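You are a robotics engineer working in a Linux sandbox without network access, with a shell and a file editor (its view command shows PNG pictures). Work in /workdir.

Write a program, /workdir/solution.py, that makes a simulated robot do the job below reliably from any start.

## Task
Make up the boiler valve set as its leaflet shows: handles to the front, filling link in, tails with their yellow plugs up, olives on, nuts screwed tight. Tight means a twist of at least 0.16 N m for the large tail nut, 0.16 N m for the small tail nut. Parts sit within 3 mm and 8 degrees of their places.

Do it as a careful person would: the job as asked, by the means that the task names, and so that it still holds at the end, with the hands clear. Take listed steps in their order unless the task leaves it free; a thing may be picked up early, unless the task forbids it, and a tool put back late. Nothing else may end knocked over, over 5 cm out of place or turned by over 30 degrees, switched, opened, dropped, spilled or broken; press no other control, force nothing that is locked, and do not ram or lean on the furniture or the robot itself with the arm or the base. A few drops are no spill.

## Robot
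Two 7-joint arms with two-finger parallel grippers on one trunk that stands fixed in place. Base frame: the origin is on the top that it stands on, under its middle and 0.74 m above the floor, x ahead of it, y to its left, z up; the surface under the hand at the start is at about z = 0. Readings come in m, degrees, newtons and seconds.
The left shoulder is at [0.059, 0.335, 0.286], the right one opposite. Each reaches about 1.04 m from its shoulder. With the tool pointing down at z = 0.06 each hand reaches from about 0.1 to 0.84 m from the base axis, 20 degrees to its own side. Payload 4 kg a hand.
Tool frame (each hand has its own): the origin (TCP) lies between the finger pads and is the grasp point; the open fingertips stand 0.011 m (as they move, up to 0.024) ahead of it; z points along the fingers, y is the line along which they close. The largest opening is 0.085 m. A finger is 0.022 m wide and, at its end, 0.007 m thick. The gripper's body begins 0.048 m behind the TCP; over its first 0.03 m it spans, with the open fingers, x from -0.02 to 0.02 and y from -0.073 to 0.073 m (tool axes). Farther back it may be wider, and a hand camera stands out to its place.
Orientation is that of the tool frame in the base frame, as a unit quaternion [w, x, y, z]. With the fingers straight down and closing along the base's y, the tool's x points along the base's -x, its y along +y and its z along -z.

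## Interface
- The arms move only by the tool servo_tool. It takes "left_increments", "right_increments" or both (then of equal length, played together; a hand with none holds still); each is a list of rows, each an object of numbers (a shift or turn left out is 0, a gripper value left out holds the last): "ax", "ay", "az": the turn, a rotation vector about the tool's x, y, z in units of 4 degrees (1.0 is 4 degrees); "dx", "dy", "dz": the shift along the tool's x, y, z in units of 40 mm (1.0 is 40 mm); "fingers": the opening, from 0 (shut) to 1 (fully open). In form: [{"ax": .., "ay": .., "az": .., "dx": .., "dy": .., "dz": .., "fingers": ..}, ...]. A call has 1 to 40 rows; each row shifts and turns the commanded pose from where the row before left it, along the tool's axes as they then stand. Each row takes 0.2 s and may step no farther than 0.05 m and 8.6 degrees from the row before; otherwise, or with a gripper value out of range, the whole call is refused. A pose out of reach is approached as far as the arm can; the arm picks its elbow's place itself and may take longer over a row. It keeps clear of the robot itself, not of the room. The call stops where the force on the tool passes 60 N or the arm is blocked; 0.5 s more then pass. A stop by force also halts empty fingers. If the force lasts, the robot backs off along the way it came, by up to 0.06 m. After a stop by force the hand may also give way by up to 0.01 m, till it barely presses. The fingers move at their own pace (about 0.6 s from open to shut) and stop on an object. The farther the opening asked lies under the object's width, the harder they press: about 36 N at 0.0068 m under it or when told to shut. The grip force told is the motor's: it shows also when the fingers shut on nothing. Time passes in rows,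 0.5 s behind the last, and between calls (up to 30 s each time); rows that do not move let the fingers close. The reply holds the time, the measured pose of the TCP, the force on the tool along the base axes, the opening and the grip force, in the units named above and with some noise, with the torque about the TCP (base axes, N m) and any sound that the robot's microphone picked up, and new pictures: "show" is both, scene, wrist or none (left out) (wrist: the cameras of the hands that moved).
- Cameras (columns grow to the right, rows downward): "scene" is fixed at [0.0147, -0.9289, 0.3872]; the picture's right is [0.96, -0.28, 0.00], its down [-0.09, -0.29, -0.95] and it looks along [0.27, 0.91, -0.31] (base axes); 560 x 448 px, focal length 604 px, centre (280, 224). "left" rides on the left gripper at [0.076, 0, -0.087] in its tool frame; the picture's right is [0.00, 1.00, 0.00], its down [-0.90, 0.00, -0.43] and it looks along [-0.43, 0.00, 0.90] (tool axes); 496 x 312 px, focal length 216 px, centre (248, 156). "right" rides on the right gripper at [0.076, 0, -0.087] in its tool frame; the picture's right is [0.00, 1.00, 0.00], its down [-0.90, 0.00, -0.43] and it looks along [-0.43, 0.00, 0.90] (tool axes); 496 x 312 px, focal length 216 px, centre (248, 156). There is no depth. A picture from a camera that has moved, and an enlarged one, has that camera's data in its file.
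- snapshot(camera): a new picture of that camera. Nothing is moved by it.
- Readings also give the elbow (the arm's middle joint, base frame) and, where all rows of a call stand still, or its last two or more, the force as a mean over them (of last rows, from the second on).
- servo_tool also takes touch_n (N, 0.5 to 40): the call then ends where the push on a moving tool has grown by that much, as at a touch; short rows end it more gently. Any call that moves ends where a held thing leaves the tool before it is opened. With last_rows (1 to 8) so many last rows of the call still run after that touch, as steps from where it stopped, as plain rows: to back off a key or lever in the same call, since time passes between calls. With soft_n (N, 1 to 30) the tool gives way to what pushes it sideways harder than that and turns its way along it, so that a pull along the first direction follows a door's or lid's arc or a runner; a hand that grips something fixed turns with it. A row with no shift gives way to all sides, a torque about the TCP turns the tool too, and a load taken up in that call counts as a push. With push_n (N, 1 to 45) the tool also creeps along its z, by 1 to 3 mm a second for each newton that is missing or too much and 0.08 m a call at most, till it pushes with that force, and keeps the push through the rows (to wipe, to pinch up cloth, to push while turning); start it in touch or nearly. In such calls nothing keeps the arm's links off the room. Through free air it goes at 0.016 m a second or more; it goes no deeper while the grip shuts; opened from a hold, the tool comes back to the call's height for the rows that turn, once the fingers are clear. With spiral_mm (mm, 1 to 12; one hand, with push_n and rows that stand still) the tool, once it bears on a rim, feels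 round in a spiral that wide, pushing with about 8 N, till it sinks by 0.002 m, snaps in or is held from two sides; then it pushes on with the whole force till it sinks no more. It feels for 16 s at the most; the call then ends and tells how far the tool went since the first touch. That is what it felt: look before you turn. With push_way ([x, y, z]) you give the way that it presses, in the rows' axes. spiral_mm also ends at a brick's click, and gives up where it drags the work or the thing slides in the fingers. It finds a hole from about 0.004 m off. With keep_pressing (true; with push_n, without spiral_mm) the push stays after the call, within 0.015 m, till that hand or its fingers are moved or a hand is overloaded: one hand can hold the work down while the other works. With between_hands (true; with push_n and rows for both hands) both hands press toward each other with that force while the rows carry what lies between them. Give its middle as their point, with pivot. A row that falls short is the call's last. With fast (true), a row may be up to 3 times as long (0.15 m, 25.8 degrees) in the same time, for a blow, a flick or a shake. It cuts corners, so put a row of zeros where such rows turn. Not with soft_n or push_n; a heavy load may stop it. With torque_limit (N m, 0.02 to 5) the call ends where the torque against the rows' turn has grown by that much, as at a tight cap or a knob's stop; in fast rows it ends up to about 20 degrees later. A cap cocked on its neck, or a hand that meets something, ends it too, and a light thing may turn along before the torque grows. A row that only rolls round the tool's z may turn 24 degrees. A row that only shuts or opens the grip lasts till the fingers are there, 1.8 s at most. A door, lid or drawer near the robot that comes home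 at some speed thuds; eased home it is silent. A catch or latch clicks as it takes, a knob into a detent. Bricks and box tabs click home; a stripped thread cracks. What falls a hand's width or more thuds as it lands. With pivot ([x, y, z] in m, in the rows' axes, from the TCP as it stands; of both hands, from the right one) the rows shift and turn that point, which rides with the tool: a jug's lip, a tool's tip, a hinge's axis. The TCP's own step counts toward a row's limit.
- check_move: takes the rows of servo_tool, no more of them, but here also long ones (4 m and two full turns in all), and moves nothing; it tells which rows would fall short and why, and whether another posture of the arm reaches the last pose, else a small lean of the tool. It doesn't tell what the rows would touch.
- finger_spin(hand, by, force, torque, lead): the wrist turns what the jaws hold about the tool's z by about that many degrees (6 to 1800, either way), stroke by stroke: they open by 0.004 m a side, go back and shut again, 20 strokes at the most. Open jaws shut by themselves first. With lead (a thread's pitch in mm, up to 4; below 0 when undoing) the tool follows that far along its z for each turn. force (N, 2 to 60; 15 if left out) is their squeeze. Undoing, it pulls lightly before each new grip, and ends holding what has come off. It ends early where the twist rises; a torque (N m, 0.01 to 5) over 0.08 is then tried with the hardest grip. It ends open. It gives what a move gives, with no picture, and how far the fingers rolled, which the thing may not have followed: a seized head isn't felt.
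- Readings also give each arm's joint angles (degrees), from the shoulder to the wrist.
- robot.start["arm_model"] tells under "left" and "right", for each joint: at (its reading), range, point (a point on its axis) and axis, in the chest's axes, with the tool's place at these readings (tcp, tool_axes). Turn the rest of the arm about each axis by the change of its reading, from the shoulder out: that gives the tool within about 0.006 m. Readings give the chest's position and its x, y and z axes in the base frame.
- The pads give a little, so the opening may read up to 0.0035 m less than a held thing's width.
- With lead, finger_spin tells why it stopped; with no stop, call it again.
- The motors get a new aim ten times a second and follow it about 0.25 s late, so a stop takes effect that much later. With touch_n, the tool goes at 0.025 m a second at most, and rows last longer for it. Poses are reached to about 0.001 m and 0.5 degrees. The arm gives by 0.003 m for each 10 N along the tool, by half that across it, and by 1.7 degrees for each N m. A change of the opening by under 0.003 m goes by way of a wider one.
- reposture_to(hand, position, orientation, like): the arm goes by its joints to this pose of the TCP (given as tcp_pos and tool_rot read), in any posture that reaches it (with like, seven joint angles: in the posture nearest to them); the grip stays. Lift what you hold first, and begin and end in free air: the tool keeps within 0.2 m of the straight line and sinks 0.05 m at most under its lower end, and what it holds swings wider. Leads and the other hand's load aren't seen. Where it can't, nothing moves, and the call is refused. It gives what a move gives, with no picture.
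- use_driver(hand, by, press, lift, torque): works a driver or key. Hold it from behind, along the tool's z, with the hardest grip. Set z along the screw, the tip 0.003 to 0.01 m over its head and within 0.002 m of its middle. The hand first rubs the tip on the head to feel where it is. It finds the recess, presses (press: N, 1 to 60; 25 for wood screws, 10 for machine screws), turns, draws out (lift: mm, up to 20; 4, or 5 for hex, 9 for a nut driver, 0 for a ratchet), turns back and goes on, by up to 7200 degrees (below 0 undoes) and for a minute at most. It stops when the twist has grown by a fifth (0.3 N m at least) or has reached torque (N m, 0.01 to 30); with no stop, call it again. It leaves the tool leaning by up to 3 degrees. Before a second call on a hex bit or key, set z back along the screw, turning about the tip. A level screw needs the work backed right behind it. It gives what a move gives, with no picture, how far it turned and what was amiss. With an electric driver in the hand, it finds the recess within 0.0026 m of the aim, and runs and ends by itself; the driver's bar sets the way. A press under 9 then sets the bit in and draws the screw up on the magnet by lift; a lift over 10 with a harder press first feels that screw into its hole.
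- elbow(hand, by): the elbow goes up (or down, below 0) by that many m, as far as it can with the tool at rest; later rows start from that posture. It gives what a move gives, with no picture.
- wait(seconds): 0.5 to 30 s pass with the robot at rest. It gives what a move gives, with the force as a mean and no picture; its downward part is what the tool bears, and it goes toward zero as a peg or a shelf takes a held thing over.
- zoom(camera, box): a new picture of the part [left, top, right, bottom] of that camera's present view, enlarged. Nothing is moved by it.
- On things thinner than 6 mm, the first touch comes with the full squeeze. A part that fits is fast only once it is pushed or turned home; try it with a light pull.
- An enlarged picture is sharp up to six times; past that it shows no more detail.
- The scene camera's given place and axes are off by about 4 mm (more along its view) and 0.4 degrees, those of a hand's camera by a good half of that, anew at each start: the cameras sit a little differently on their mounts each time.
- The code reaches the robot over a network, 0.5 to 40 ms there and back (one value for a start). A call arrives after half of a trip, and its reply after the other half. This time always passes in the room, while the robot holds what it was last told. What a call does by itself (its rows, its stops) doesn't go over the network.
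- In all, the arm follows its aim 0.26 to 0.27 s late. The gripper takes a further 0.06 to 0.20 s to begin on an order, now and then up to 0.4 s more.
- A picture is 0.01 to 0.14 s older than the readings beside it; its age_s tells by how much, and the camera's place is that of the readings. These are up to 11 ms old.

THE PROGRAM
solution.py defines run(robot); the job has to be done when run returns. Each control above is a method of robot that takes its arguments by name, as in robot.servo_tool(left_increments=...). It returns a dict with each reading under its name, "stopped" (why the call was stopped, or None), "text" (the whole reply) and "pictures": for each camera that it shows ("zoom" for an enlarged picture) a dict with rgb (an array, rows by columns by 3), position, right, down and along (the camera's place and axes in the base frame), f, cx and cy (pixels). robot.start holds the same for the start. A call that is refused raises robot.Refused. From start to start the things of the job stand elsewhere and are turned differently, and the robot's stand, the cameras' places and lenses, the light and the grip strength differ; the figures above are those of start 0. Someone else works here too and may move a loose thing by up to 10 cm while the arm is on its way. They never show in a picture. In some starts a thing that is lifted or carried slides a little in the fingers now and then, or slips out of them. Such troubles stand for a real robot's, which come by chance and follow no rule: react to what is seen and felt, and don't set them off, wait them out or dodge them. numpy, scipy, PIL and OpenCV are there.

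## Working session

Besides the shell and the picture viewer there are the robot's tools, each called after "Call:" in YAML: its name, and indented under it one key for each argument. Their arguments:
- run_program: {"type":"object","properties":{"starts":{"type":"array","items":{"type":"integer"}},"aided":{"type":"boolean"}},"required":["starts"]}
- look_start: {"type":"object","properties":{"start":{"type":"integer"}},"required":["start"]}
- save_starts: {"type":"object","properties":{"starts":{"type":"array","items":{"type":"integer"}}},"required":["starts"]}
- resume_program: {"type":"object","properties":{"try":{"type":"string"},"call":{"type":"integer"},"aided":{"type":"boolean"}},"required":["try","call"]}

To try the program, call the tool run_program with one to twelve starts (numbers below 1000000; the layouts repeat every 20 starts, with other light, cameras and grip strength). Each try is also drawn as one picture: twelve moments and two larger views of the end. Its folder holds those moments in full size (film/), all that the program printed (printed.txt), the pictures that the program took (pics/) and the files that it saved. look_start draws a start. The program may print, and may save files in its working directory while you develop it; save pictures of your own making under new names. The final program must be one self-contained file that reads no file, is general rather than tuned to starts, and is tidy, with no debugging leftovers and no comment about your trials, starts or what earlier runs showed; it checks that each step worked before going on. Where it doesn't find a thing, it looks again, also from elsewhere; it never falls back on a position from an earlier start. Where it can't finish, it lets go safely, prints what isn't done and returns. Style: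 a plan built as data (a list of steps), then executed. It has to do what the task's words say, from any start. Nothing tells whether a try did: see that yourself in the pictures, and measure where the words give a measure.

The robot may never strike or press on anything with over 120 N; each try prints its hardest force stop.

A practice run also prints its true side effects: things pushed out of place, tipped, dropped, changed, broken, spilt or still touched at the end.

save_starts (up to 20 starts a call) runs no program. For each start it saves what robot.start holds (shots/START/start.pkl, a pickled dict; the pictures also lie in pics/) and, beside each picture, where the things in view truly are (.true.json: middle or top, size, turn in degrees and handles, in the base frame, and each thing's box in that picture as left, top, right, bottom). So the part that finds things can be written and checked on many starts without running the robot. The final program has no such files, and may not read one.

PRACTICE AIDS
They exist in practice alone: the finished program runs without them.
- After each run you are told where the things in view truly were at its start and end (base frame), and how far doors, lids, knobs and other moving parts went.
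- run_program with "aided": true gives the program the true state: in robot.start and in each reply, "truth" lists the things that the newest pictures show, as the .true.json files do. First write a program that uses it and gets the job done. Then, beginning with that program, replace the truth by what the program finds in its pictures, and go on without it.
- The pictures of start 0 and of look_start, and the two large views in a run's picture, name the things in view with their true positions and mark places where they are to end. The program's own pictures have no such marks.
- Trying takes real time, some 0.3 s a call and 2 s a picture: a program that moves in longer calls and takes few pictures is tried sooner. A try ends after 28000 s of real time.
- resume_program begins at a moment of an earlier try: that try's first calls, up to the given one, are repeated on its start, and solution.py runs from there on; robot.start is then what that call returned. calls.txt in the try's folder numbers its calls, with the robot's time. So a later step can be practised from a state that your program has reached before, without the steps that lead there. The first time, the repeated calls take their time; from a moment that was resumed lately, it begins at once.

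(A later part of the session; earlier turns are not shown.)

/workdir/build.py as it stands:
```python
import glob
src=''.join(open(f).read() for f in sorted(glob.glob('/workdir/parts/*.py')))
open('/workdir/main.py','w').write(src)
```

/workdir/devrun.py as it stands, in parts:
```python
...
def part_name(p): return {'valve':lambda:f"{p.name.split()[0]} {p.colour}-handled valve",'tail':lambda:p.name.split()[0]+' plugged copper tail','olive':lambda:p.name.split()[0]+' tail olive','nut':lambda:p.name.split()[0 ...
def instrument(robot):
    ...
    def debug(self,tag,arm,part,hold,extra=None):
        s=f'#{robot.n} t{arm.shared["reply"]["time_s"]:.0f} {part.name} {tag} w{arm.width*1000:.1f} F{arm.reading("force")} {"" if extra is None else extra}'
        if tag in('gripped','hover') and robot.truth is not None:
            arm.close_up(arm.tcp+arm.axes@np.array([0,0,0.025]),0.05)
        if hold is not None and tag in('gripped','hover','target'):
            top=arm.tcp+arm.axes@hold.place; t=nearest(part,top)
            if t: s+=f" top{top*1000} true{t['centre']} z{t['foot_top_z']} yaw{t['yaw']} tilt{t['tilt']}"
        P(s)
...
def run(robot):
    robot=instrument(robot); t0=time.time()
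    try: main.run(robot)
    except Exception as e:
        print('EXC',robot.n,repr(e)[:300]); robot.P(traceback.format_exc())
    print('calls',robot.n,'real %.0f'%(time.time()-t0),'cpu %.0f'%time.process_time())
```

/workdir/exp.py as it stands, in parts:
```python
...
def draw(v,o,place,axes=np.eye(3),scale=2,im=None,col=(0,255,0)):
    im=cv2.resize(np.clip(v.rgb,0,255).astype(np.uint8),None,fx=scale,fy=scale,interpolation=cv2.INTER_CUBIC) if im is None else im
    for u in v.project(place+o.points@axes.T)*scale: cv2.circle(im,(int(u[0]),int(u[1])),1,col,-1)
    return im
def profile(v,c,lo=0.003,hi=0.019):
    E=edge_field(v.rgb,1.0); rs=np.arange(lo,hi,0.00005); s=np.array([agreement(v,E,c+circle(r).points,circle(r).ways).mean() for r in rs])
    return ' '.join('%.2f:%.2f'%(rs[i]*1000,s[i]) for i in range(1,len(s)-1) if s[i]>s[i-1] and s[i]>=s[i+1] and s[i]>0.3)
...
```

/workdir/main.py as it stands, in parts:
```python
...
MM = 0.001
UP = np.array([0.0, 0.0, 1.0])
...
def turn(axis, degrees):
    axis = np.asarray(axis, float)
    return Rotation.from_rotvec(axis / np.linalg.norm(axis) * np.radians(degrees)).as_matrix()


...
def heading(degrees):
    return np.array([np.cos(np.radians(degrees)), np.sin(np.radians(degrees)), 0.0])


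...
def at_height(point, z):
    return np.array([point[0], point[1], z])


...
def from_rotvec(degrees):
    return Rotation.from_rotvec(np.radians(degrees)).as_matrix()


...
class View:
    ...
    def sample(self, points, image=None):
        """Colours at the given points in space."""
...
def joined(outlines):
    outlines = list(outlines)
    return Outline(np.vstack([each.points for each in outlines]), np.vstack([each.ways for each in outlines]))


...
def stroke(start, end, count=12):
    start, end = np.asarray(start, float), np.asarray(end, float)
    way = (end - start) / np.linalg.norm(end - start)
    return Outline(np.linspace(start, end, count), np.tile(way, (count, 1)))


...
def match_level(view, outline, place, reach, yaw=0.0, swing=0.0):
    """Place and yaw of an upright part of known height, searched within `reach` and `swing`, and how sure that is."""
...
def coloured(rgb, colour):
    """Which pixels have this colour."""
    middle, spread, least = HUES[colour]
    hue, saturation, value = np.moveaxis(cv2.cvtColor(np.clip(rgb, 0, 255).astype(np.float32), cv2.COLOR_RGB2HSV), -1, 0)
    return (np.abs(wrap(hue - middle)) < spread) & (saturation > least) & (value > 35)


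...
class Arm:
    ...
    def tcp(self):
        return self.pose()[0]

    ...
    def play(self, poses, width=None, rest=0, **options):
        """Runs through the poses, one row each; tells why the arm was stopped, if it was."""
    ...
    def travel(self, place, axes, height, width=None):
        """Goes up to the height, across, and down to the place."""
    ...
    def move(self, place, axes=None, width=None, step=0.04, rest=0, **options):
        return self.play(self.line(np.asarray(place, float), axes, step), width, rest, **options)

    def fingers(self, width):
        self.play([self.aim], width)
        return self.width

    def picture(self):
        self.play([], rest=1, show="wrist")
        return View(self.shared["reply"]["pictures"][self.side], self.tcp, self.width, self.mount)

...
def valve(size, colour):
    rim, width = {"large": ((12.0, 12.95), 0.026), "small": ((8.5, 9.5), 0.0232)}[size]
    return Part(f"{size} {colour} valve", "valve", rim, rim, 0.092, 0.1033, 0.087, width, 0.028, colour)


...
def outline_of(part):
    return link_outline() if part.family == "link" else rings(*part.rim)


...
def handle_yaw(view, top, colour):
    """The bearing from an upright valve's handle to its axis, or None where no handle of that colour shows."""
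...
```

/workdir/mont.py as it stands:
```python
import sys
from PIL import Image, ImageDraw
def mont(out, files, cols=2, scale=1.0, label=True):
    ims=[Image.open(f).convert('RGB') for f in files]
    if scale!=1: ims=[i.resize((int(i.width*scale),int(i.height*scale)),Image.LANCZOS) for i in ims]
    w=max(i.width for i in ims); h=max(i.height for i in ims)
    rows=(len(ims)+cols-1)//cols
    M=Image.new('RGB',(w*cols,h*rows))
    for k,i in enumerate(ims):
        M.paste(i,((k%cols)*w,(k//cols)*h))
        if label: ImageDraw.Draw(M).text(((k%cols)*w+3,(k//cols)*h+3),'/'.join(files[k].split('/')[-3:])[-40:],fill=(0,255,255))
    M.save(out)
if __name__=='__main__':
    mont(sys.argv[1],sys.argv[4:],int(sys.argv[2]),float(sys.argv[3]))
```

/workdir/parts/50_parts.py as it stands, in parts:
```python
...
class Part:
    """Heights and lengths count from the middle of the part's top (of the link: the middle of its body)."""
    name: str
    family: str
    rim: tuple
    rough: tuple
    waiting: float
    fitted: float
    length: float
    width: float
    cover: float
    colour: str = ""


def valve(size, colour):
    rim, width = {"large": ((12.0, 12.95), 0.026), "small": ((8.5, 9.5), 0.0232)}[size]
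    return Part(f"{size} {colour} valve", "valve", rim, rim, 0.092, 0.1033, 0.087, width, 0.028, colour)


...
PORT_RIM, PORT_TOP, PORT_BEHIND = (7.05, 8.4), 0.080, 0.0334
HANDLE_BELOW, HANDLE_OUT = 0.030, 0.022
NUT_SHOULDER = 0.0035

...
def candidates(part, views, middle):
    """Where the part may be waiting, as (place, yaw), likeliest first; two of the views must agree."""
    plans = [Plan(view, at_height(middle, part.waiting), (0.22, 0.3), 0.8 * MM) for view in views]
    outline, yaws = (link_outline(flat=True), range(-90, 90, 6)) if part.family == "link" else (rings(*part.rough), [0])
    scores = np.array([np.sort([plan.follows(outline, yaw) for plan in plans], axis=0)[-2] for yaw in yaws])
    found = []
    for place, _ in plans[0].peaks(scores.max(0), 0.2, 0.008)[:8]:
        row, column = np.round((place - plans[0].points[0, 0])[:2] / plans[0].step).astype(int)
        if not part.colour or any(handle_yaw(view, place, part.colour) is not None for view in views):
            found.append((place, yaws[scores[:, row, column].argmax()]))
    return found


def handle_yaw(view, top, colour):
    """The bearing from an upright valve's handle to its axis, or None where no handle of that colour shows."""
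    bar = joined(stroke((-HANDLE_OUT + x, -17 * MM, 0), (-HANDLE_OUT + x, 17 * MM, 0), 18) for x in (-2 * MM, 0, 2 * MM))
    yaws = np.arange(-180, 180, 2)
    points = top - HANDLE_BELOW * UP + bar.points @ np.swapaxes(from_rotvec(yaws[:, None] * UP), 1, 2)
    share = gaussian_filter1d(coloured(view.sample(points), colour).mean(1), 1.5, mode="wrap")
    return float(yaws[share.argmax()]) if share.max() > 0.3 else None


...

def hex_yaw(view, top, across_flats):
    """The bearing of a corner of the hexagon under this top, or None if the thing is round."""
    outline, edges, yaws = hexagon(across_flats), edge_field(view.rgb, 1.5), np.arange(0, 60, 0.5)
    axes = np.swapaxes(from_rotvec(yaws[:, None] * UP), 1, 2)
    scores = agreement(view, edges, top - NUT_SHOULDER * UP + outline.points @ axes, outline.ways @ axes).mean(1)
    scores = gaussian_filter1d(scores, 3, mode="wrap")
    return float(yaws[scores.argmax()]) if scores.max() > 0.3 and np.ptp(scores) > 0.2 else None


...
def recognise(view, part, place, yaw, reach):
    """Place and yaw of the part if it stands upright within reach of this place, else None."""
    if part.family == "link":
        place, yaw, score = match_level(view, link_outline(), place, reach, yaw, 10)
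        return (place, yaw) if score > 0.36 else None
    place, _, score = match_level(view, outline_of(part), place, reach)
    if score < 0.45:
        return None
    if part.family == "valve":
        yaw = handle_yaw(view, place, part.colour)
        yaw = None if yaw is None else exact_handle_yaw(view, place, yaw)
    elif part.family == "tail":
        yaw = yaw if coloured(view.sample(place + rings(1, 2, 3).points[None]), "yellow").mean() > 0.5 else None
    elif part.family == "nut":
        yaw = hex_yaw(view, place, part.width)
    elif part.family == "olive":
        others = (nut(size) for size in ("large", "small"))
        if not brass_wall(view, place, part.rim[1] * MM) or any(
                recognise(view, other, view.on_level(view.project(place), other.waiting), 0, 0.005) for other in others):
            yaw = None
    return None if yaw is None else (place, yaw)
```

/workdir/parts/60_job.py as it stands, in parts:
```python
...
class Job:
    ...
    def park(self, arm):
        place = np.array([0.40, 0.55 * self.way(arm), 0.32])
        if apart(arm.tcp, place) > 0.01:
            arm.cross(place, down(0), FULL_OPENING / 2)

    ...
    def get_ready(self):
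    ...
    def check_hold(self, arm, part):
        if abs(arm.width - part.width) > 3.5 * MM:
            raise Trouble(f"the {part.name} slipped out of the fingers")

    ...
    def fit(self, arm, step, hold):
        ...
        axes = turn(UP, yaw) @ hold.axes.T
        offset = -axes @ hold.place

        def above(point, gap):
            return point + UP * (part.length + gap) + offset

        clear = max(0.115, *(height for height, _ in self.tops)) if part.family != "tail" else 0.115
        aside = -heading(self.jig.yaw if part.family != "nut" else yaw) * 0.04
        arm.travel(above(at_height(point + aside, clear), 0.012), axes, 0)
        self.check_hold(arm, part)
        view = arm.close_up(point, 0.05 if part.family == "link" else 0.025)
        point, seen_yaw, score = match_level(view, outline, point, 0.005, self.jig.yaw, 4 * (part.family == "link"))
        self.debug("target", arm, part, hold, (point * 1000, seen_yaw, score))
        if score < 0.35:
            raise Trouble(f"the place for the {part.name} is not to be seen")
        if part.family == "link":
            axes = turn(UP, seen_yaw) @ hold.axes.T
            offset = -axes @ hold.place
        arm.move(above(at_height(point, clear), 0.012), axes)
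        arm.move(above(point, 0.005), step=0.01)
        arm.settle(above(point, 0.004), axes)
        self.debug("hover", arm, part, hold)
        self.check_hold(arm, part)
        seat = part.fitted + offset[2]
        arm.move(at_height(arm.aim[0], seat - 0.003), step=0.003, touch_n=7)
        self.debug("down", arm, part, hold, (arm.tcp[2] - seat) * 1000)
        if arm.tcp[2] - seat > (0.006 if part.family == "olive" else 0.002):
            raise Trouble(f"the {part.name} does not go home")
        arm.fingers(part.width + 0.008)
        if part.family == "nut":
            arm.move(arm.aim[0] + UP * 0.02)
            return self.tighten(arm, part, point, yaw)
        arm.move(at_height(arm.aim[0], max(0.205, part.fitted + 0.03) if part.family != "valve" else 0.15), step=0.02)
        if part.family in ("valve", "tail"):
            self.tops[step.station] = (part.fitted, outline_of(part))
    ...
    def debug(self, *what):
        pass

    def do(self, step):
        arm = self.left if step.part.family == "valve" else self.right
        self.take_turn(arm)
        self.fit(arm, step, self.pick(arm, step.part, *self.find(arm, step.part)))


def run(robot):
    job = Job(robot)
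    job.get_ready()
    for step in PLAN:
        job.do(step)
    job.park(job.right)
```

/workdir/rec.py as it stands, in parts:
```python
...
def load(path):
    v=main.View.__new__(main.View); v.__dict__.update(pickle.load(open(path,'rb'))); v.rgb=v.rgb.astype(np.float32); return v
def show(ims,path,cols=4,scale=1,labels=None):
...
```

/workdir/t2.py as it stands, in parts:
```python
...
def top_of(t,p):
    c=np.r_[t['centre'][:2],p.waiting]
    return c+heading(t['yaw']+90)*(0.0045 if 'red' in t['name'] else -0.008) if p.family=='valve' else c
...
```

```bash
cd /workdir && cut -c1-260 runs/020_start3/log.txt | sed -e 's/ q\[[^]]*\]//; s/ T\[[^]]*\]//' | cut -c1-200; ls runs/020_start3/v/*.png | tail -6; python3 mont.py tmp/a.png 3 0.7 $(ls runs/020_start3/v/*.png | tail -6)
```

```text
#1 5.6 servo_ l n25  p[399.1, 550.1, 319.3] F[-0.1, 0.4, 0.4] w42.2 g0.2 J[-25, 13, 11, 89, -2, 78, 36]  
#2 6.3 servo_ r n1 {'show': 'wrist'} p[375.4, 23.8, 289.5] F[-0.4, -0.3, 0.5] w85.2 g0.0 J[51, 24, 4, 80, -2, 77, 133]  
#3 9.5 servo_ r n9  p[354.4, -71.8, 129.1] F[0.2, -0.3, 0.0] w85.2 g0.0 J[44, 25, 4, 112, -2, 43, 141]  
#4 10.2 servo_ r n1 {'show': 'wrist'} p[354.4, -71.9, 129.6] F[0.2, 1.2, 0.6] w85.2 g0.1 J[44, 25, 4, 112, -2, 43, 141]  
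#5 13.3 servo_ r n12  p[334.1, -82.4, 170.0] F[0.0, -0.5, 0.0] w85.2 g0.0 J[63, 19, 28, 113, -11, 50, 60]  
#6 14.0 servo_ r n1 {'show': 'wrist'} p[334.1, -82.5, 169.7] F[0.3, 0.6, 0.2] w85.2 g0.1 J[63, 19, 28, 113, -11, 50, 60]  
#7 17.0 servo_ r n12  p[313.3, -72.0, 129.2] F[-0.2, 0.7, 0.0] w85.2 g0.0 J[81, 27, 48, 119, -28, 46, -15]  
#8 17.7 servo_ r n1 {'show': 'wrist'} p[313.3, -72.0, 129.3] F[-0.7, 0.5, -0.4] w85.2 g0.1 J[81, 27, 48, 119, -28, 46, -15]  
#9 18.9 servo_ r n3  p[372.1, -71.8, 200.8] F[0.8, 0.0, -0.2] w85.2 g0.0 J[77, 25, 52, 105, -23, 61, -15]  
#10 19.6 servo_ r n1 {'show': 'wrist'} p[372.0, -72.2, 200.4] F[0.4, -0.3, 1.4] w85.2 g0.1 J[77, 25, 52, 105, -23, 61, -15]  
#11 22.5 servo_ r n11  p[331.4, -62.3, 168.9] F[1.1, 0.2, 0.7] w85.2 g0.1 J[94, 35, 74, 112, -39, 63, -83]  
#12 23.2 servo_ r n1 {'show': 'wrist'} p[331.6, -62.2, 169.0] F[0.2, -0.3, 0.2] w85.2 g0.1 J[94, 35, 74, 112, -38, 63, -83]  
#13 24.9 servo_ r n3  p[333.0, -62.3, 260.7] F[0.1, 0.0, 0.6] w85.2 g0.0 J[100, 28, 82, 102, -29, 75, -91]  
#14 32.0 repost r n0 {'hand': 'right', 'position': [0.4, -0.55, 0.32], 'orientation': [0.0, 1.0, 0.0, 0.0], 'like': [-32.81104962735343, 10, 0, 110, 0, 60, 32.81104962735344]} p[399.8, -550.2, 320.1] 
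#15 33.5 servo_ r n2  p[400.2, -550.3, 320.3] F[-0.9, -0.1, 0.5] w42.6 g0.0 J[-16, 14, 23, 89, -5, 78, 39]  
#16 34.2 servo_ l n1  p[399.2, 550.0, 319.3] F[-0.2, -0.3, -0.3] w42.2 g0.1 J[-25, 13, 11, 89, -2, 78, 36]  
#17 39.5 repost l n0 {'hand': 'left', 'position': [0.35469052796470735, -0.06999450808114073, 0.26], 'orientation': [0.0, -6.123233995736766e-17, 1.0, 0.0], 'like': [54.07415687230869, 10, 0, 110, 0, 
#18 41.5 servo_ l n7  p[354.3, -70.1, 129.0] F[-0.7, 0.2, 0.8] w85.1 g0.0 J[54, 36, 1, 92, -1, 53, 128]  
#19 42.2 servo_ l n1 {'show': 'wrist'} p[354.4, -70.2, 129.5] F[0.3, -0.3, -0.9] w85.1 g0.0 J[54, 36, 1, 92, -1, 53, 128]  
#20 45.4 servo_ l n13  p[334.8, -59.4, 169.9] F[0.3, -0.3, 0.1] w85.1 g0.1 J[71, 31, 25, 93, -15, 59, 49]  
#21 46.1 servo_ l n1 {'show': 'wrist'} p[334.7, -59.4, 169.5] F[0.1, 0.0, 0.4] w85.1 g0.0 J[71, 32, 25, 93, -15, 59, 49]  
#22 49.1 servo_ l n12  p[314.4, -69.5, 128.8] F[0.8, -0.2, 0.8] w85.1 g0.0 J[87, 39, 47, 98, -34, 58, -28]  
#23 49.8 servo_ l n1 {'show': 'wrist'} p[314.6, -69.3, 129.0] F[0.3, 0.2, 0.1] w85.1 g0.0 J[87, 39, 47, 98, -34, 58, -27]  
#24 51.0 servo_ l n3  p[373.9, -69.9, 201.0] F[0.4, -0.2, 0.0] w85.1 g0.1 J[80, 38, 50, 84, -30, 71, -26]  
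#25 51.8 servo_ l n1 {'show': 'wrist'} p[373.9, -70.0, 200.7] F[0.8, 0.3, -1.3] w85.1 g0.1 J[80, 38, 50, 84, -30, 71, -27]  
#26 54.6 servo_ l n11  p[332.1, -79.2, 171.0] F[-0.3, -0.2, -1.0] w85.1 g0.0 J[94, 46, 68, 91, -45, 74, -98]  
#27 55.3 servo_ l n1 {'show': 'wrist'} p[332.2, -79.2, 171.2] F[0.0, 0.8, 0.6] w85.1 g0.0 J[94, 46, 68, 91, -45, 74, -98]  
#28 56.9 servo_ l n3  p[333.1, -76.9, 262.1] F[0.7, -0.2, -0.3] w85.1 g0.1 J[94, 41, 72, 82, -39, 85, -103]  
#29 61.5 repost l n0 {'hand': 'left', 'position': [0.34, 0.24, 0.29], 'orientation': [0.0, 0.9914448613738104, 0.0, 0.13052619222005157], 'like': [18.84687618486313, 10, 0, 110, 0, 60, -18.84687618486
#30 62.5 servo_ l n2  p[339.4, 240.5, 289.8] F[-0.1, 1.1, 0.2] w85.1 g0.0 J[14, -10, -8, 121, 5, 56, -24]  
#31 63.2 servo_ l n1 {'show': 'wrist'} p[339.4, 240.5, 289.9] F[0.5, 0.3, 0.0] w85.1 g0.2 J[14, -10, -8, 121, 5, 56, -24]  
#32 64.8 servo_ l n5  p[258.9, 328.9, 290.2] F[0.1, 0.6, 0.9] w85.1 g0.0 J[12, -27, 6, 130, 5, 62, -7]  
#33 65.5 servo_ l n1 {'show': 'wrist'} p[259.1, 328.9, 290.2] F[-0.5, 0.3, -0.2] w85.1 g0.1 J[12, -27, 6, 130, 5, 62, -7]  
#34 67.1 servo_ l n5  p[340.8, 420.0, 289.5] F[0.2, -0.3, -0.1] w85.1 g0.1 J[13, -13, 30, 122, 2, 55, 16]  
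#35 67.8 servo_ l n1 {'show': 'wrist'} p[340.7, 419.9, 289.4] F[0.6, -0.2, 0.4] w85.1 g0.0 J[13, -13, 30, 122, 2, 55, 16]  
#36 70.4 servo_ l n8  p[310.2, 336.1, 153.5] F[-0.8, 1.1, 0.5] w46.2 g0.1 J[15, 6, 18, 134, -3, 40, 5]  
#37 71.2 servo_ l n1  p[310.1, 336.1, 153.8] F[-0.2, -0.1, 0.4] w46.2 g0.1 J[15, 6, 18, 134, -3, 40, 5]  
#38 zoom {'camera': 'left', 'box': [146, 63, 351, 192]}
#39 72.7 servo_ l n4  p[309.1, 227.1, 152.2] F[-0.1, -0.4, -0.4] w46.2 g0.1 J[30, 9, 9, 131, -2, 40, -20]  
#40 73.4 servo_ l n1  p[309.1, 227.5, 152.1] F[-0.2, 0.3, -0.1] w46.2 g0.1 J[30, 9, 9, 131, -2, 40, -20]  
#41 zoom {'camera': 'left', 'box': [145, 57, 354, 189]}
runs/020_start3/v/0027l.png
runs/020_start3/v/0031l.png
runs/020_start3/v/0033l.png
runs/020_start3/v/0035l.png
runs/020_start3/v/0038l.png
runs/020_start3/v/0041l.png
```

View /workdir/tmp/a.png

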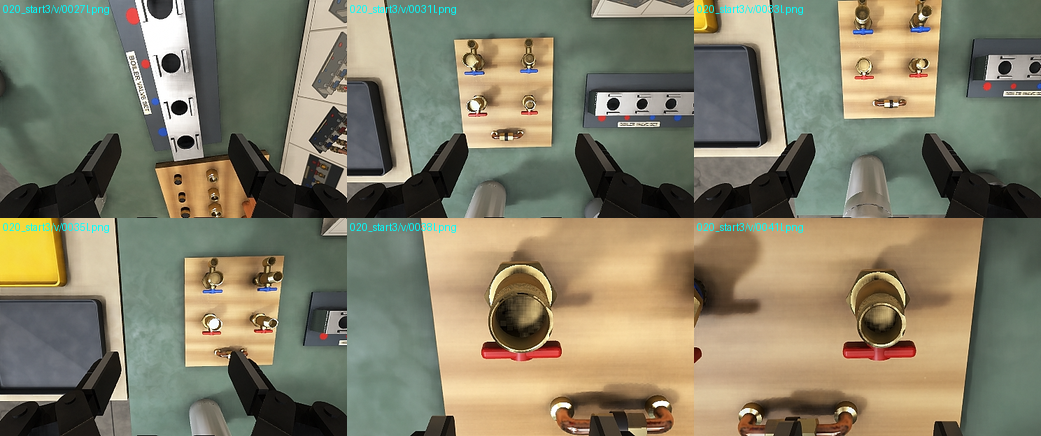

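```bash
cd /workdir && cat > t4.py <<'E'
from t2 import *
v=load('runs/020_start3/v/0038l.pkl'); p=valve('large','red'); t=[t for t in v.truth if t['name'].startswith('large red')][0]
c=top_of(t,p); c2,_,s=match_level(v,outline_of(p),c,0.008); print(c,c2,s,profile(v,c2))
print(handle_yaw(v,c2,'red'))
bar = joined(stroke((-HANDLE_OUT + x, -17 * MM, 0), (-HANDLE_OUT + x, 17 * MM, 0), 18) for x in (-2 * MM, 0, 2 * MM))
im=draw(v,outline_of(p),c2); im=draw(v,bar,c2-HANDLE_BELOW*UP,im=im)
print(cv2.cvtColor(v.sample(c2-HANDLE_BELOW*UP+bar.points[None]),cv2.COLOR_RGB2HSV)[0,::4])
show([im],'tmp/a.png',1)
E
python3 t4.py
```

```text
[0.34 0.34 0.09] [0.34 0.34 0.09] 0.6370832836994649 11.95:0.75 12.90:0.53 13.35:0.50
None
[[  2.79   0.83 181.94]
 [  2.24   0.88 149.06]
 [ 41.26   0.35 182.12]
 [ 18.19   0.5  163.7 ]
 [  2.26   0.75 178.52]
 [  6.44   0.88  65.06]
 [ 37.18   0.69  82.69]
 [ 38.06   0.63  79.23]
 [ 14.96   1.    38.94]
 [ 12.18   0.76  63.47]
 [ 36.68   0.93  68.33]
 [ 39.34   0.65  59.18]
 [ 38.15   0.68  69.5 ]
 [ 14.39   0.77  60.92]]
```

View /workdir/tmp/a.png

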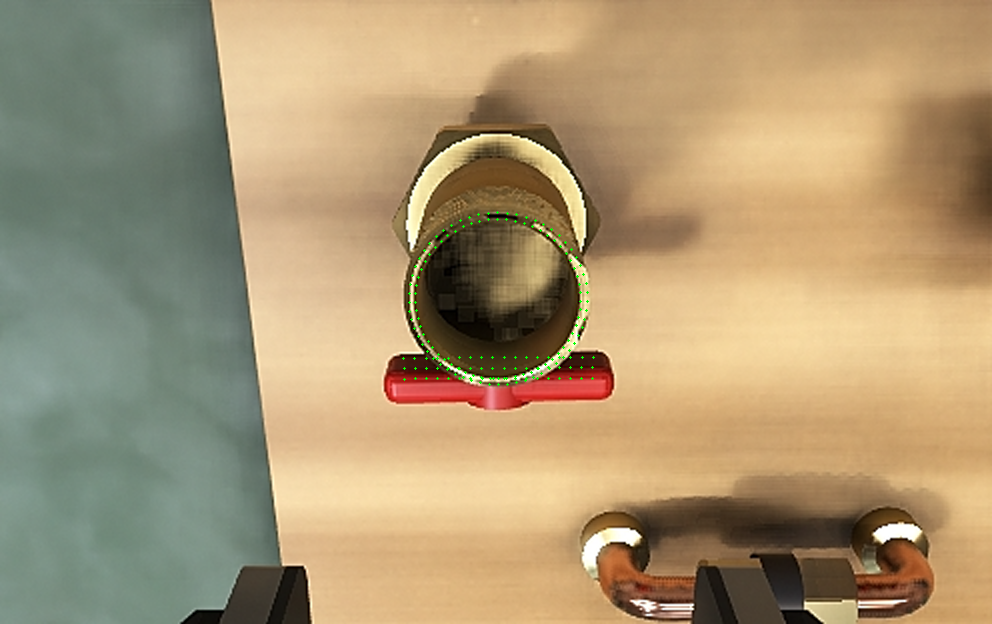

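```bash
cd /workdir && cat > t4.py <<'E'
from t2 import *
for name,files in (('large red',['020_start3/v/0038l','019_start3/v/h_l2','020_start3/v/0031l','020_start3/v/0033l','020_start3/v/0035l']),('small red',['020_start3/v/0041l','019_start3/v/h_l0','020_start3/v/0031l','020_start3/v/0033l','020_start3/v/0035l']),('small blue',['019_start3/v/h_l1','020_start3/v/0031l','020_start3/v/0033l','020_start3/v/0035l']),('large blue',['019_start3/v/h_l3','020_start3/v/0031l','020_start3/v/0033l','020_start3/v/0035l'])):
    V=[load(f'runs/{f}.pkl') for f in files]; p=valve(*name.split()); t=[t for t in load('runs/020_start3/v/0031l.pkl').truth if t['name'].startswith(name)][0]
    c=match_level(V[0],outline_of(p),top_of(t,p),0.008)[0]; yaw=t['yaw']+90
    L=17 if 'large' in name else 16
    bar=joined(stroke((0,13*MM*w,0),(0,L*MM*w,0),5) for w in(-1,1))
    best=[]
    for out in np.arange(16,32,0.5):
        for below in np.arange(20,40,0.5):
            P=c-below*MM*UP-heading(yaw)*out*MM+bar.points@turn(UP,yaw).T
            s=sum(v.sample(P[None],cv2.GaussianBlur(coloured(v.rgb,p.colour).astype(np.float32),(0,0),v.f*0.002/np.linalg.norm(v.eye-c))).mean() for v in V) if 0 else 0
            best.append((out,below,P))
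    M=[cv2.GaussianBlur(coloured(v.rgb,p.colour).astype(np.float32),(0,0),v.f*0.002/np.linalg.norm(v.eye-c)) for v in V]
    S=sum(v.sample(np.array([b[2] for b in best]),m).mean(1) for v,m in zip(V,M))
    print(name,t['size'],[(best[i][0],best[i][1],round(float(S[i]),2)) for i in np.argsort(-S)[:4]])
E
python3 t4.py
```

```text
large red [0.041, 0.044, 0.087] [(np.float64(23.5), np.float64(26.5), 3.74), (np.float64(23.5), np.float64(27.0), 3.74), (np.float64(23.5), np.float64(26.0), 3.74), (np.float64(23.5), np.float64(27.5), 3.72)]
small red [0.038, 0.04, 0.087] [(np.float64(22.5), np.float64(29.0), 3.9), (np.float64(22.5), np.float64(28.5), 3.9), (np.float64(22.5), np.float64(29.5), 3.89), (np.float64(23.0), np.float64(29.5), 3.89)]
small blue [0.038, 0.067, 0.087] [(np.float64(22.5), np.float64(28.0), 3.34), (np.float64(22.5), np.float64(28.5), 3.33), (np.float64(22.5), np.float64(27.5), 3.33), (np.float64(22.5), np.float64(29.0), 3.33)]
large blue [0.041, 0.069, 0.087] [(np.float64(24.0), np.float64(26.0), 3.06), (np.float64(24.0), np.float64(25.5), 3.06), (np.float64(24.0), np.float64(26.5), 3.06), (np.float64(24.0), np.float64(25.0), 3.05)]
```

```bash
cd /workdir && python3 - <<'E'
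s=open('parts/50_parts.py').read()
s=s.replace('''    colour: str = ""
''','''    colour: str = ""
    handle: tuple = ()
''')
s=s.replace('''    rim, width = {"large": ((12.0, 12.95), 0.026), "small": ((8.5, 9.5), 0.0232)}[size]
    return Part(f"{size} {colour} valve", "valve", rim, rim, 0.092, 0.1033, 0.087, width, 0.028, colour)''','''    rim, width, handle = {"large": ((12.0, 12.95), 0.026, (-0.0237, 0.0203, -0.0265)),
                          "small": ((8.5, 9.5), 0.0232, (-0.0223, 0.019, -0.0287))}[size]
    return Part(f"{size} {colour} valve", "valve", rim, rim, 0.092, 0.1033, 0.087, width, 0.028, colour, handle)''')
s=s.replace("HANDLE_BELOW, HANDLE_OUT = 0.030, 0.022\n","")
old=s[s.index('def handle_yaw('):s.index('def hex_yaw(')]
new='''def handle_yaw(view, top, part):
    """The bearing from an upright valve's handle to its axis, or None where no handle of its colour shows."""
    out, half, below = part.handle
    bar = joined(stroke((x, 2 * MM - half, below), (x, half - 2 * MM, below), 18) for x in out + np.array([-2, 0, 2]) * MM)
    yaws = np.arange(-180, 180, 2)
    points = top + bar.points @ np.swapaxes(from_rotvec(yaws[:, None] * UP), 1, 2)
    share = gaussian_filter1d(coloured(view.sample(points), part.colour).mean(1), 1.5, mode="wrap")
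    return float(yaws[share.argmax()]) if share.max() > 0.3 else None


def exact_handle_yaw(view, top, part, yaw):
    out, half, below = part.handle
    sides = joined(stroke((x, 6 * MM * way, 0), (x, 17 * MM * way, 0)) for x in (-4 * MM, 4 * MM) for way in (-1, 1))
    ends = joined(stroke((-2 * MM, y, 0), (2 * MM, y, 0), 5) for y in (-half, half))
    return match_level(view, joined([sides, ends]), top + below * UP + out * heading(yaw), 3 * MM, yaw, 10)[1]


'''
s=s.replace(old,new).replace("handle_yaw(view, place, part.colour)","handle_yaw(view, place, part)").replace("exact_handle_yaw(view, place, yaw)","exact_handle_yaw(view, place, part, yaw)")
open('parts/50_parts.py','w').write(s)
E
python3 build.py; cat > t4.py <<'E'
from t2 import *
ims=[]
for f,name in (('020_start3/v/0038l','large red'),('020_start3/v/0041l','small red'),('019_start3/v/h_l1','small blue'),('019_start3/v/h_l3','large blue')):
    v=load(f'runs/{f}.pkl'); p=valve(*name.split()); t=[t for t in load('runs/020_start3/v/0031l.pkl').truth if t['name'].startswith(name)][0]
    print(recognise(v,p,top_of(t,p),0,0.008),t['yaw']+90)
E
python3 t4.py
```

```text
(array([0.34, 0.34, 0.09]), np.float64(0.738821301487647)) 1.0
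(array([0.34, 0.22, 0.09]), np.float64(0.7721488572529971)) 1.0
None 1.0
None 1.0
```

Call:
run_program:
  starts: [3,7]
  aided: true

```text
start 3: the program ran to its end; ended at 99 s after 62 calls; force stops 0; side effects: none; picture: runs/021_start3/film.png
truly, at the start (base frame, m): large red-handled valve middle [0.334, 0.336, 0.049], turned -89.0 degrees; large plugged copper tail middle [0.454, -0.475, 0.051], turned -91.0 degrees; large tail olive middle [0.299, -0.473, 0.028], turned -91.0 degrees; small red-handled valve middle [0.336, 0.221, 0.049], turned -89.0 degrees; small plugged copper tail middle [0.457, -0.289, 0.051], turned -91.0 degrees; small tail olive middle [0.302, -0.287, 0.029], turned -91.0 degrees; small blue-handled valve middle [0.439, 0.223, 0.049], turned -89.0 degrees; small plugged copper tail middle [0.456, -0.351, 0.051], turned -91.0 degrees; small tail olive middle [0.301, -0.349, 0.029], turned -91.0 degrees; large blue-handled valve middle [0.436, 0.338, 0.049], turned -89.0 degrees; large plugged copper tail middle [0.455, -0.413, 0.051], turned -91.0 degrees; large tail olive middle [0.3, -0.411, 0.028], turned -91.0 degrees; filling link middle [0.255, 0.275, 0.029], turned -89.0 degrees; large tail nut middle [0.383, -0.474, 0.026], turned -95.0 degrees; small tail nut middle [0.377, -0.288, 0.026], turned -91.0 degrees; small tail nut middle [0.376, -0.35, 0.026], turned -91.0 degrees
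truly, at the end (base frame, m): large red-handled valve middle [0.33, 0.028, 0.06], turned -90.0 degrees; large plugged copper tail middle [0.454, -0.475, 0.051], turned -91.0 degrees; large tail olive middle [0.299, -0.473, 0.028], turned -91.0 degrees; small red-handled valve middle [0.334, 0.195, 0.049], turned -79.0 degrees; small plugged copper tail middle [0.457, -0.289, 0.051], turned -91.0 degrees; small tail olive middle [0.302, -0.287, 0.029], turned -91.0 degrees; small blue-handled valve middle [0.438, 0.203, 0.049], turned -86.0 degrees; small plugged copper tail middle [0.456, -0.351, 0.051], turned -91.0 degrees; small tail olive middle [0.301, -0.349, 0.029], turned -91.0 degrees; large blue-handled valve middle [0.429, 0.318, 0.049], turned -86.0 degrees; large plugged copper tail middle [0.455, -0.413, 0.051], turned -91.0 degrees; large tail olive middle [0.3, -0.411, 0.028], turned -91.0 degrees; filling link middle [0.251, 0.245, 0.029], turned -87.0 degrees; large tail nut middle [0.383, -0.474, 0.026], turned -95.0 degrees; small tail nut middle [0.377, -0.288, 0.026], turned -91.0 degrees; small tail nut middle [0.376, -0.35, 0.026], turned -91.0 degrees
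EXC 62 Trouble('the small red valve is not to be seen')
calls 62 real 114 cpu 5

start 7: the program ran to its end; ended at 93 s after 57 calls; force stops 0; side effects: vs flow valve is still touched; picture: runs/021_start7/film.png
truly, at the start (base frame, m): large red-handled valve middle [0.353, 0.388, 0.049], turned -94.0 degrees; large plugged copper tail middle [0.337, -0.39, 0.051], turned -104.0 degrees; large tail olive middle [0.186, -0.353, 0.028], turned -104.0 degrees; small red-handled valve middle [0.344, 0.273, 0.049], turned -94.0 degrees; small plugged copper tail middle [0.381, -0.209, 0.051], turned -104.0 degrees; small tail olive middle [0.231, -0.172, 0.029], turned -104.0 degrees; small blue-handled valve middle [0.447, 0.266, 0.049], turned -94.0 degrees; small plugged copper tail middle [0.367, -0.269, 0.051], turned -104.0 degrees; small tail olive middle [0.216, -0.232, 0.029], turned -104.0 degrees; large blue-handled valve middle [0.455, 0.38, 0.049], turned -94.0 degrees; large plugged copper tail middle [0.352, -0.33, 0.051], turned -104.0 degrees; large tail olive middle [0.201, -0.293, 0.028], turned -104.0 degrees; filling link middle [0.268, 0.334, 0.029], turned -94.0 degrees; large tail nut middle [0.259, -0.371, 0.026], turned -104.0 degrees; small tail nut middle [0.304, -0.19, 0.026], turned -104.0 degrees; small tail nut middle [0.278, -0.247, 0.026], turned 177.0 degrees
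truly, at the end (base frame, m): large red-handled valve middle [0.332, 0.128, 0.07], turned -90.0 degrees; large plugged copper tail middle [0.337, -0.39, 0.051], turned -104.0 degrees; large tail olive middle [0.186, -0.353, 0.028], turned -104.0 degrees; small red-handled valve middle [0.345, 0.263, 0.049], turned -86.0 degrees; small plugged copper tail middle [0.381, -0.209, 0.051], turned -104.0 degrees; small tail olive middle [0.231, -0.172, 0.029], turned -104.0 degrees; small blue-handled valve middle [0.448, 0.259, 0.049], turned -93.0 degrees; small plugged copper tail middle [0.367, -0.269, 0.051], turned -104.0 degrees; small tail olive middle [0.216, -0.232, 0.029], turned -104.0 degrees; large blue-handled valve middle [0.453, 0.374, 0.049], turned -93.0 degrees; large plugged copper tail middle [0.352, -0.33, 0.051], turned -104.0 degrees; large tail olive middle [0.201, -0.293, 0.028], turned -104.0 degrees; filling link middle [0.268, 0.323, 0.029], turned -93.0 degrees; large tail nut middle [0.259, -0.371, 0.026], turned -104.0 degrees; small tail nut middle [0.304, -0.19, 0.026], turned -104.0 degrees; small tail nut middle [0.278, -0.247, 0.026], turned 177.0 degrees
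EXC 57 Trouble('the large red valve does not go home')
calls 57 real 107 cpu 5
```

```bash
cd /workdir && cat > lg.sh <<'E'
#!/bin/bash
# lg.sh run from to
sed -n "${2},${3}p" runs/$1/log.txt | sed -E "s/ q\[[^]]*\]//; s/'hand': '[a-z]*', //; s/'position'.*'like': \[[^]]*\]//; s/servo_ //; s/; the commanded pose now.*got//; s/stopped in row/STOP/" | cut -c1-${4:-190}
E
chmod +x lg.sh; ./lg.sh 021_start7 38 57; cat runs/021_start7/dbg.txt | head -5;  cat runs/021_start3/dbg.txt | head -5; ./lg.sh 021_start3 46 49
```

```text
#38 zoom {'camera': 'left', 'box': [145, 55, 350, 184]}
#39 74.0 l n2  p[355.9, 387.8, 123.6] F[-0.4, -0.6, 0.0] T[0.06, -0.05, 0.0] w46.1 g0.1 J[8, 17, 23, 129, -11, 36, 27]  
#40 75.5 l n5  p[357.1, 388.1, 88.8] F[-0.2, 0.0, -0.2] T[0.01, 0.0, -0.02] w46.1 g0.0 J[5, 22, 20, 131, -15, 29, 31]  
#41 76.5 l n2  p[357.2, 387.9, 87.5] F[0.9, -0.4, -0.7] T[-0.02, -0.02, -0.01] w46.1 g0.1 J[5, 22, 20, 131, -15, 29, 31]  
#42 77.2 l n1  p[357.2, 386.4, 87.6] F[-0.1, -0.6, 0.1] T[-0.02, 0.02, -0.01] w46.1 g0.1 J[4, 22, 19, 131, -16, 29, 32]  
#43 78.0 l n1  p[357.5, 388.3, 88.3] F[1.2, 0.4, 0.6] T[0.01, 0.02, 0.03] w46.1 g0.1 J[4, 22, 20, 131, -15, 28, 32]  
#44 78.7 l n1  p[357.3, 387.3, 87.3] F[-0.3, 0.2, -1.2] T[-0.02, 0.01, -0.03] w46.1 g0.0 J[4, 22, 19, 131, -16, 28, 32]  
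#45 80.4 l n1  p[357.3, 387.2, 87.4] F[-0.5, -0.9, 0.1] T[-0.04, 0.01, -0.02] w26.0 g25.0 J[4, 22, 19, 131, -16, 28, 32]  
#46 81.1 l n1  p[357.3, 387.2, 87.4] F[-1.0, 0.4, 0.0] T[-0.03, 0.0, 0.01] w26.0 g24.7 J[4, 22, 19, 131, -16, 28, 32]  
#47 zoom {'camera': 'left', 'box': [114, 105, 376, 270]}
#48 82.3 l n3  p[356.6, 387.4, 108.0] F[-0.4, -0.3, -2.0] T[-0.02, 0.02, 0.03] w26.0 g24.7 J[6, 19, 21, 130, -13, 33, 29]  
#49 84.7 l n9  p[295.1, 129.8, 209.0] F[-0.4, 0.4, -2.8] T[0.0, 0.01, -0.01] w26.0 g24.6 J[49, 7, 10, 119, -1, 54, -39]  
#50 85.4 l n1  p[295.3, 130.3, 209.1] F[0.7, 0.0, -2.8] T[0.01, -0.04, -0.03] w26.0 g24.3 J[49, 7, 10, 119, -1, 54, -39]  
#51 zoom {'camera': 'left', 'box': [207, 63, 290, 115]}
#52 86.5 l n2  p[337.3, 129.6, 209.3] F[0.2, -0.3, -2.9] T[0.01, -0.01, 0.01] w26.0 g24.4 J[49, 11, 15, 114, -3, 55, -32]  
#53 88.6 l n8  p[335.7, 128.7, 136.4] F[-0.5, -0.2, -1.8] T[0.01, -0.02, 0.0] w26.0 g24.4 J[47, 19, 14, 121, -6, 41, -30]  
#54 89.6 l n2  p[335.3, 128.9, 135.5] F[-0.5, 1.5, -3.3] T[-0.01, 0.03, 0.04] w26.0 g25.1 J[47, 19, 14, 121, -6, 41, -30]  
#55 90.3 l n1  p[335.4, 128.8, 135.6] F[0.4, 0.1, -1.9] T[0.01, 0.0, 0.0] w26.0 g25.1 J[47, 19, 14, 121, -6, 41, -30]  
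#56 zoom {'camera': 'left', 'box': [114, 105, 376, 270]}
#57 93.3 l n14 {'touch_n': 7} p[335.9, 128.2, 109.1] F[0.4, 0.4, -2.5] T[0.0, -0.02, 0.0] w26.0 g25.0 J[46, 22, 12, 123, -8, 36, -28] STOP 12 (left hand): the force on the tool changed by as
#45 t80 large red valve gripped w26.0 F[-0.5, -0.9, 0.1]  top[357.52 387.18  92.  ] true[0.353, 0.388, 0.049] z[0.005, 0.092] yaw-94.0 tilt0
#51 t85 large red valve target w26.0 F[0.7, 0.0, -2.8] (array([335.64, 128.89,  50.  ]), np.float64(0.12965200748687544), 0.6841708155670876) top[295.52 130.29 213.7 ] true[0.291, 0.131, 0.17] z[0.125, 0.215] yaw-90.0 tilt3
#54 t90 large red valve hover w26.0 F[-0.5, 1.5, -3.3]  top[335.62 128.78 140.2 ] true[0.331, 0.129, 0.096] z[0.051, 0.141] yaw-90.0 tilt3
#57 t93 large red valve down w26.0 F[0.4, 0.4, -2.5] 10.399963029748992
Traceback (most recent call last):
#43 t76 large red valve gripped w26.0 F[-0.3, 1.1, -1.1]  top[338.26 336.11  92.  ] true[0.334, 0.336, 0.049] z[0.005, 0.092] yaw-89.0 tilt1
#49 t81 large red valve target w26.0 F[-0.2, -0.1, -2.7] (array([335.37,  28.86,  50.  ]), np.float64(0.00902923725317132), 0.6669532266114799) top[295.15  28.83 216.4 ] true[0.289, 0.029, 0.172] z[0.128, 0.217] yaw-91.0 tilt3
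#52 t86 large red valve hover w26.0 F[-0.1, 0.4, -2.0]  top[335.45  28.73 142.5 ] true[0.33, 0.029, 0.098] z[0.054, 0.143] yaw-91.0 tilt3
#55 t90 large red valve down w26.0 F[0.8, 0.4, -2.3] 0.7001652707599448
Traceback (most recent call last):
#46 78.2 l n3  p[339.3, 336.3, 107.1] F[-0.1, -0.1, -2.9] T[0.0, -0.03, 0.0] w26.0 g22.1 J[11, 17, 16, 134, -9, 31, 11]  
#47 80.7 l n10  p[294.9, 28.5, 211.4] F[-0.3, 0.8, -1.7] T[-0.03, 0.01, 0.01] w26.0 g22.1 J[57, 16, 7, 107, -2, 57, -49]  
#48 81.4 l n1  p[295.1, 28.8, 211.5] F[-0.2, -0.1, -2.7] T[0.0, -0.02, -0.02] w26.0 g22.0 J[57, 16, 7, 107, -2, 57, -49]  
#49 zoom {'camera': 'left', 'box': [206, 62, 289, 114]}
```

```bash
cd /workdir && python3 - <<'E'
s=open('parts/60_job.py').read()
s=s.replace('''        arm.travel(above(at_height(point + aside, clear), 0.012), axes, 0)
''','''        lookout = above(at_height(point + aside, clear), 0.012)
        arm.move(at_height(arm.aim[0], lookout[2]), step=0.02)
        self.debug("lifted", arm, part, hold)
        self.check_hold(arm, part)
        arm.move(lookout, axes)
''')
s=s.replace("arm.move(at_height(arm.aim[0], seat - 0.003), step=0.003, touch_n=7)","""for _ in range(3):
            arm.move(at_height(arm.aim[0], seat - 0.003), step=0.003, touch_n=7)
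            self.debug("down", arm, part, hold, (arm.tcp[2] - seat) * 1000)
            if arm.tcp[2] - seat < (0.006 if part.family == "olive" else 0.002):
                break""")
s=s.replace('''        self.debug("down", arm, part, hold, (arm.tcp[2] - seat) * 1000)
        if arm.tcp[2] - seat > ''','''        if arm.tcp[2] - seat > ''')
open('parts/60_job.py','w').write(s)
s=open('devrun.py').read()
s=s.replace("in('gripped','hover') and","in('gripped','lifted','hover') and").replace("in('gripped','hover','target')","in('gripped','lifted','hover','target')")
s=s.replace('''    try: main.run(robot)
''','''    try:
        job=main.Job(robot); job.get_ready(); bad=set()
        for step in main.PLAN:
            if step.station in bad: continue
            for k in range(2):
                try: job.do(step); break
                except Trouble as e:
                    print('#%d'%robot.n,e,end='; '); robot.P('#%d TROUBLE'%robot.n,e)
                    arm=job.left if step.part.family=='valve' else job.right
                    arm.play([],rest=2); arm.picture(); arm.fingers(step.part.width+0.01); arm.move(at_height(arm.aim[0],0.26)); arm.picture()
                    robot.P([(t['name'],t['centre'],t['tilt']) for t in robot.truth if t['name']==part_name(step.part)])
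                    job.surveys={}; job.taken=[]
            else:
                if step.part.family in('valve','tail'): bad.add(step.station)
        job.park(job.right)
''')
open('devrun.py','w').write(s)
E
python3 build.py
```

```text
(no output)
```

Call:
run_program:
  starts: [3,7]
  aided: true

```text
start 3: the program ran to its end; ended at 691 s after 578 calls; force stops 0; side effects: none; picture: runs/022_start3/film.png
truly, at the start (base frame, m): large red-handled valve middle [0.334, 0.336, 0.049], turned -89.0 degrees; large plugged copper tail middle [0.454, -0.475, 0.051], turned -91.0 degrees; large tail olive middle [0.299, -0.473, 0.028], turned -91.0 degrees; small red-handled valve middle [0.336, 0.221, 0.049], turned -89.0 degrees; small plugged copper tail middle [0.457, -0.289, 0.051], turned -91.0 degrees; small tail olive middle [0.302, -0.287, 0.029], turned -91.0 degrees; small blue-handled valve middle [0.439, 0.223, 0.049], turned -89.0 degrees; small plugged copper tail middle [0.456, -0.351, 0.051], turned -91.0 degrees; small tail olive middle [0.301, -0.349, 0.029], turned -91.0 degrees; large blue-handled valve middle [0.436, 0.338, 0.049], turned -89.0 degrees; large plugged copper tail middle [0.455, -0.413, 0.051], turned -91.0 degrees; large tail olive middle [0.3, -0.411, 0.028], turned -91.0 degrees; filling link middle [0.255, 0.275, 0.029], turned -89.0 degrees; large tail nut middle [0.383, -0.474, 0.026], turned -95.0 degrees; small tail nut middle [0.377, -0.288, 0.026], turned -91.0 degrees; small tail nut middle [0.376, -0.35, 0.026], turned -91.0 degrees
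truly, at the end (base frame, m): large red-handled valve middle [0.33, 0.028, 0.06], turned -90.0 degrees; large plugged copper tail middle [0.454, -0.475, 0.051], turned -91.0 degrees; large tail olive middle [0.299, -0.473, 0.028], turned -91.0 degrees; small red-handled valve middle [0.33, -0.038, 0.06], turned -90.0 degrees; small plugged copper tail middle [0.457, -0.289, 0.051], turned -91.0 degrees; small tail olive middle [0.302, -0.287, 0.029], turned -91.0 degrees; small blue-handled valve middle [0.344, -0.104, 0.06], turned -90.0 degrees; small plugged copper tail middle [0.456, -0.351, 0.051], turned -91.0 degrees; small tail olive middle [0.301, -0.349, 0.029], turned -91.0 degrees; large blue-handled valve middle [0.343, -0.169, 0.06], turned -90.0 degrees; large plugged copper tail middle [0.455, -0.413, 0.051], turned -91.0 degrees; large tail olive middle [0.3, -0.411, 0.028], turned -91.0 degrees; filling link middle [0.369, -0.136, 0.092], turned -91.0 degrees; large tail nut middle [0.383, -0.474, 0.026], turned -95.0 degrees; small tail nut middle [0.377, -0.288, 0.026], turned -91.0 degrees; small tail nut middle [0.376, -0.35, 0.026], turned -91.0 degrees
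#259 the large tail is not to be seen; #302 the large tail is not to be seen; #345 the small tail is not to be seen; #394 the small tail is not to be seen; #441 the small tail is not to be seen; #486 the small tail is not to be seen; #529 the large tail is not to be seen; #570 the large tail is not to be seen; calls 578 real 827 cpu 32

start 7: the program ran to its end; ended at 490 s after 425 calls; force stops 0; side effects: none; picture: runs/022_start7/film.png
truly, at the start (base frame, m): large red-handled valve middle [0.353, 0.388, 0.049], turned -94.0 degrees; large plugged copper tail middle [0.337, -0.39, 0.051], turned -104.0 degrees; large tail olive middle [0.186, -0.353, 0.028], turned -104.0 degrees; small red-handled valve middle [0.344, 0.273, 0.049], turned -94.0 degrees; small plugged copper tail middle [0.381, -0.209, 0.051], turned -104.0 degrees; small tail olive middle [0.231, -0.172, 0.029], turned -104.0 degrees; small blue-handled valve middle [0.447, 0.266, 0.049], turned -94.0 degrees; small plugged copper tail middle [0.367, -0.269, 0.051], turned -104.0 degrees; small tail olive middle [0.216, -0.232, 0.029], turned -104.0 degrees; large blue-handled valve middle [0.455, 0.38, 0.049], turned -94.0 degrees; large plugged copper tail middle [0.352, -0.33, 0.051], turned -104.0 degrees; large tail olive middle [0.201, -0.293, 0.028], turned -104.0 degrees; filling link middle [0.268, 0.334, 0.029], turned -94.0 degrees; large tail nut middle [0.259, -0.371, 0.026], turned -104.0 degrees; small tail nut middle [0.304, -0.19, 0.026], turned -104.0 degrees; small tail nut middle [0.278, -0.247, 0.026], turned 177.0 degrees
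truly, at the end (base frame, m): large red-handled valve middle [0.327, 0.129, 0.064], turned -90.0 degrees; large plugged copper tail middle [0.202, 0.181, 0.011], turned 71.0 degrees; large tail olive middle [0.186, -0.353, 0.028], turned -104.0 degrees; small red-handled valve middle [0.344, 0.274, 0.049], turned -95.0 degrees; small plugged copper tail middle [0.381, -0.209, 0.051], turned -104.0 degrees; small tail olive middle [0.231, -0.172, 0.029], turned -104.0 degrees; small blue-handled valve middle [0.344, -0.003, 0.06], turned -90.0 degrees; small plugged copper tail middle [0.367, -0.269, 0.051], turned -104.0 degrees; small tail olive middle [0.216, -0.232, 0.029], turned -104.0 degrees; large blue-handled valve middle [0.343, -0.069, 0.06], turned -90.0 degrees; large plugged copper tail middle [0.013, 0.046, 0.011], turned 4.0 degrees; large tail olive middle [0.201, -0.293, 0.028], turned -104.0 degrees; filling link middle [0.268, 0.334, 0.029], turned -94.0 degrees; large tail nut middle [0.259, -0.371, 0.026], turned -104.0 degrees; small tail nut middle [0.304, -0.19, 0.026], turned -104.0 degrees; small tail nut middle [0.278, -0.247, 0.026], turned 177.0 degrees
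#70 the large red valve does not go home; #138 the small red valve slipped out of the fingers; #167 the small red valve slipped out of the fingers; #214 the small blue valve does not go home; #230 the small blue valve is not to be seen; #310 the place for the large tail is not to be seen; #341 the place for the large tail is not to be seen; #380 the large tail is not to be seen; #417 the large tail is not to be seen; calls 425 real 579 cpu 20
```

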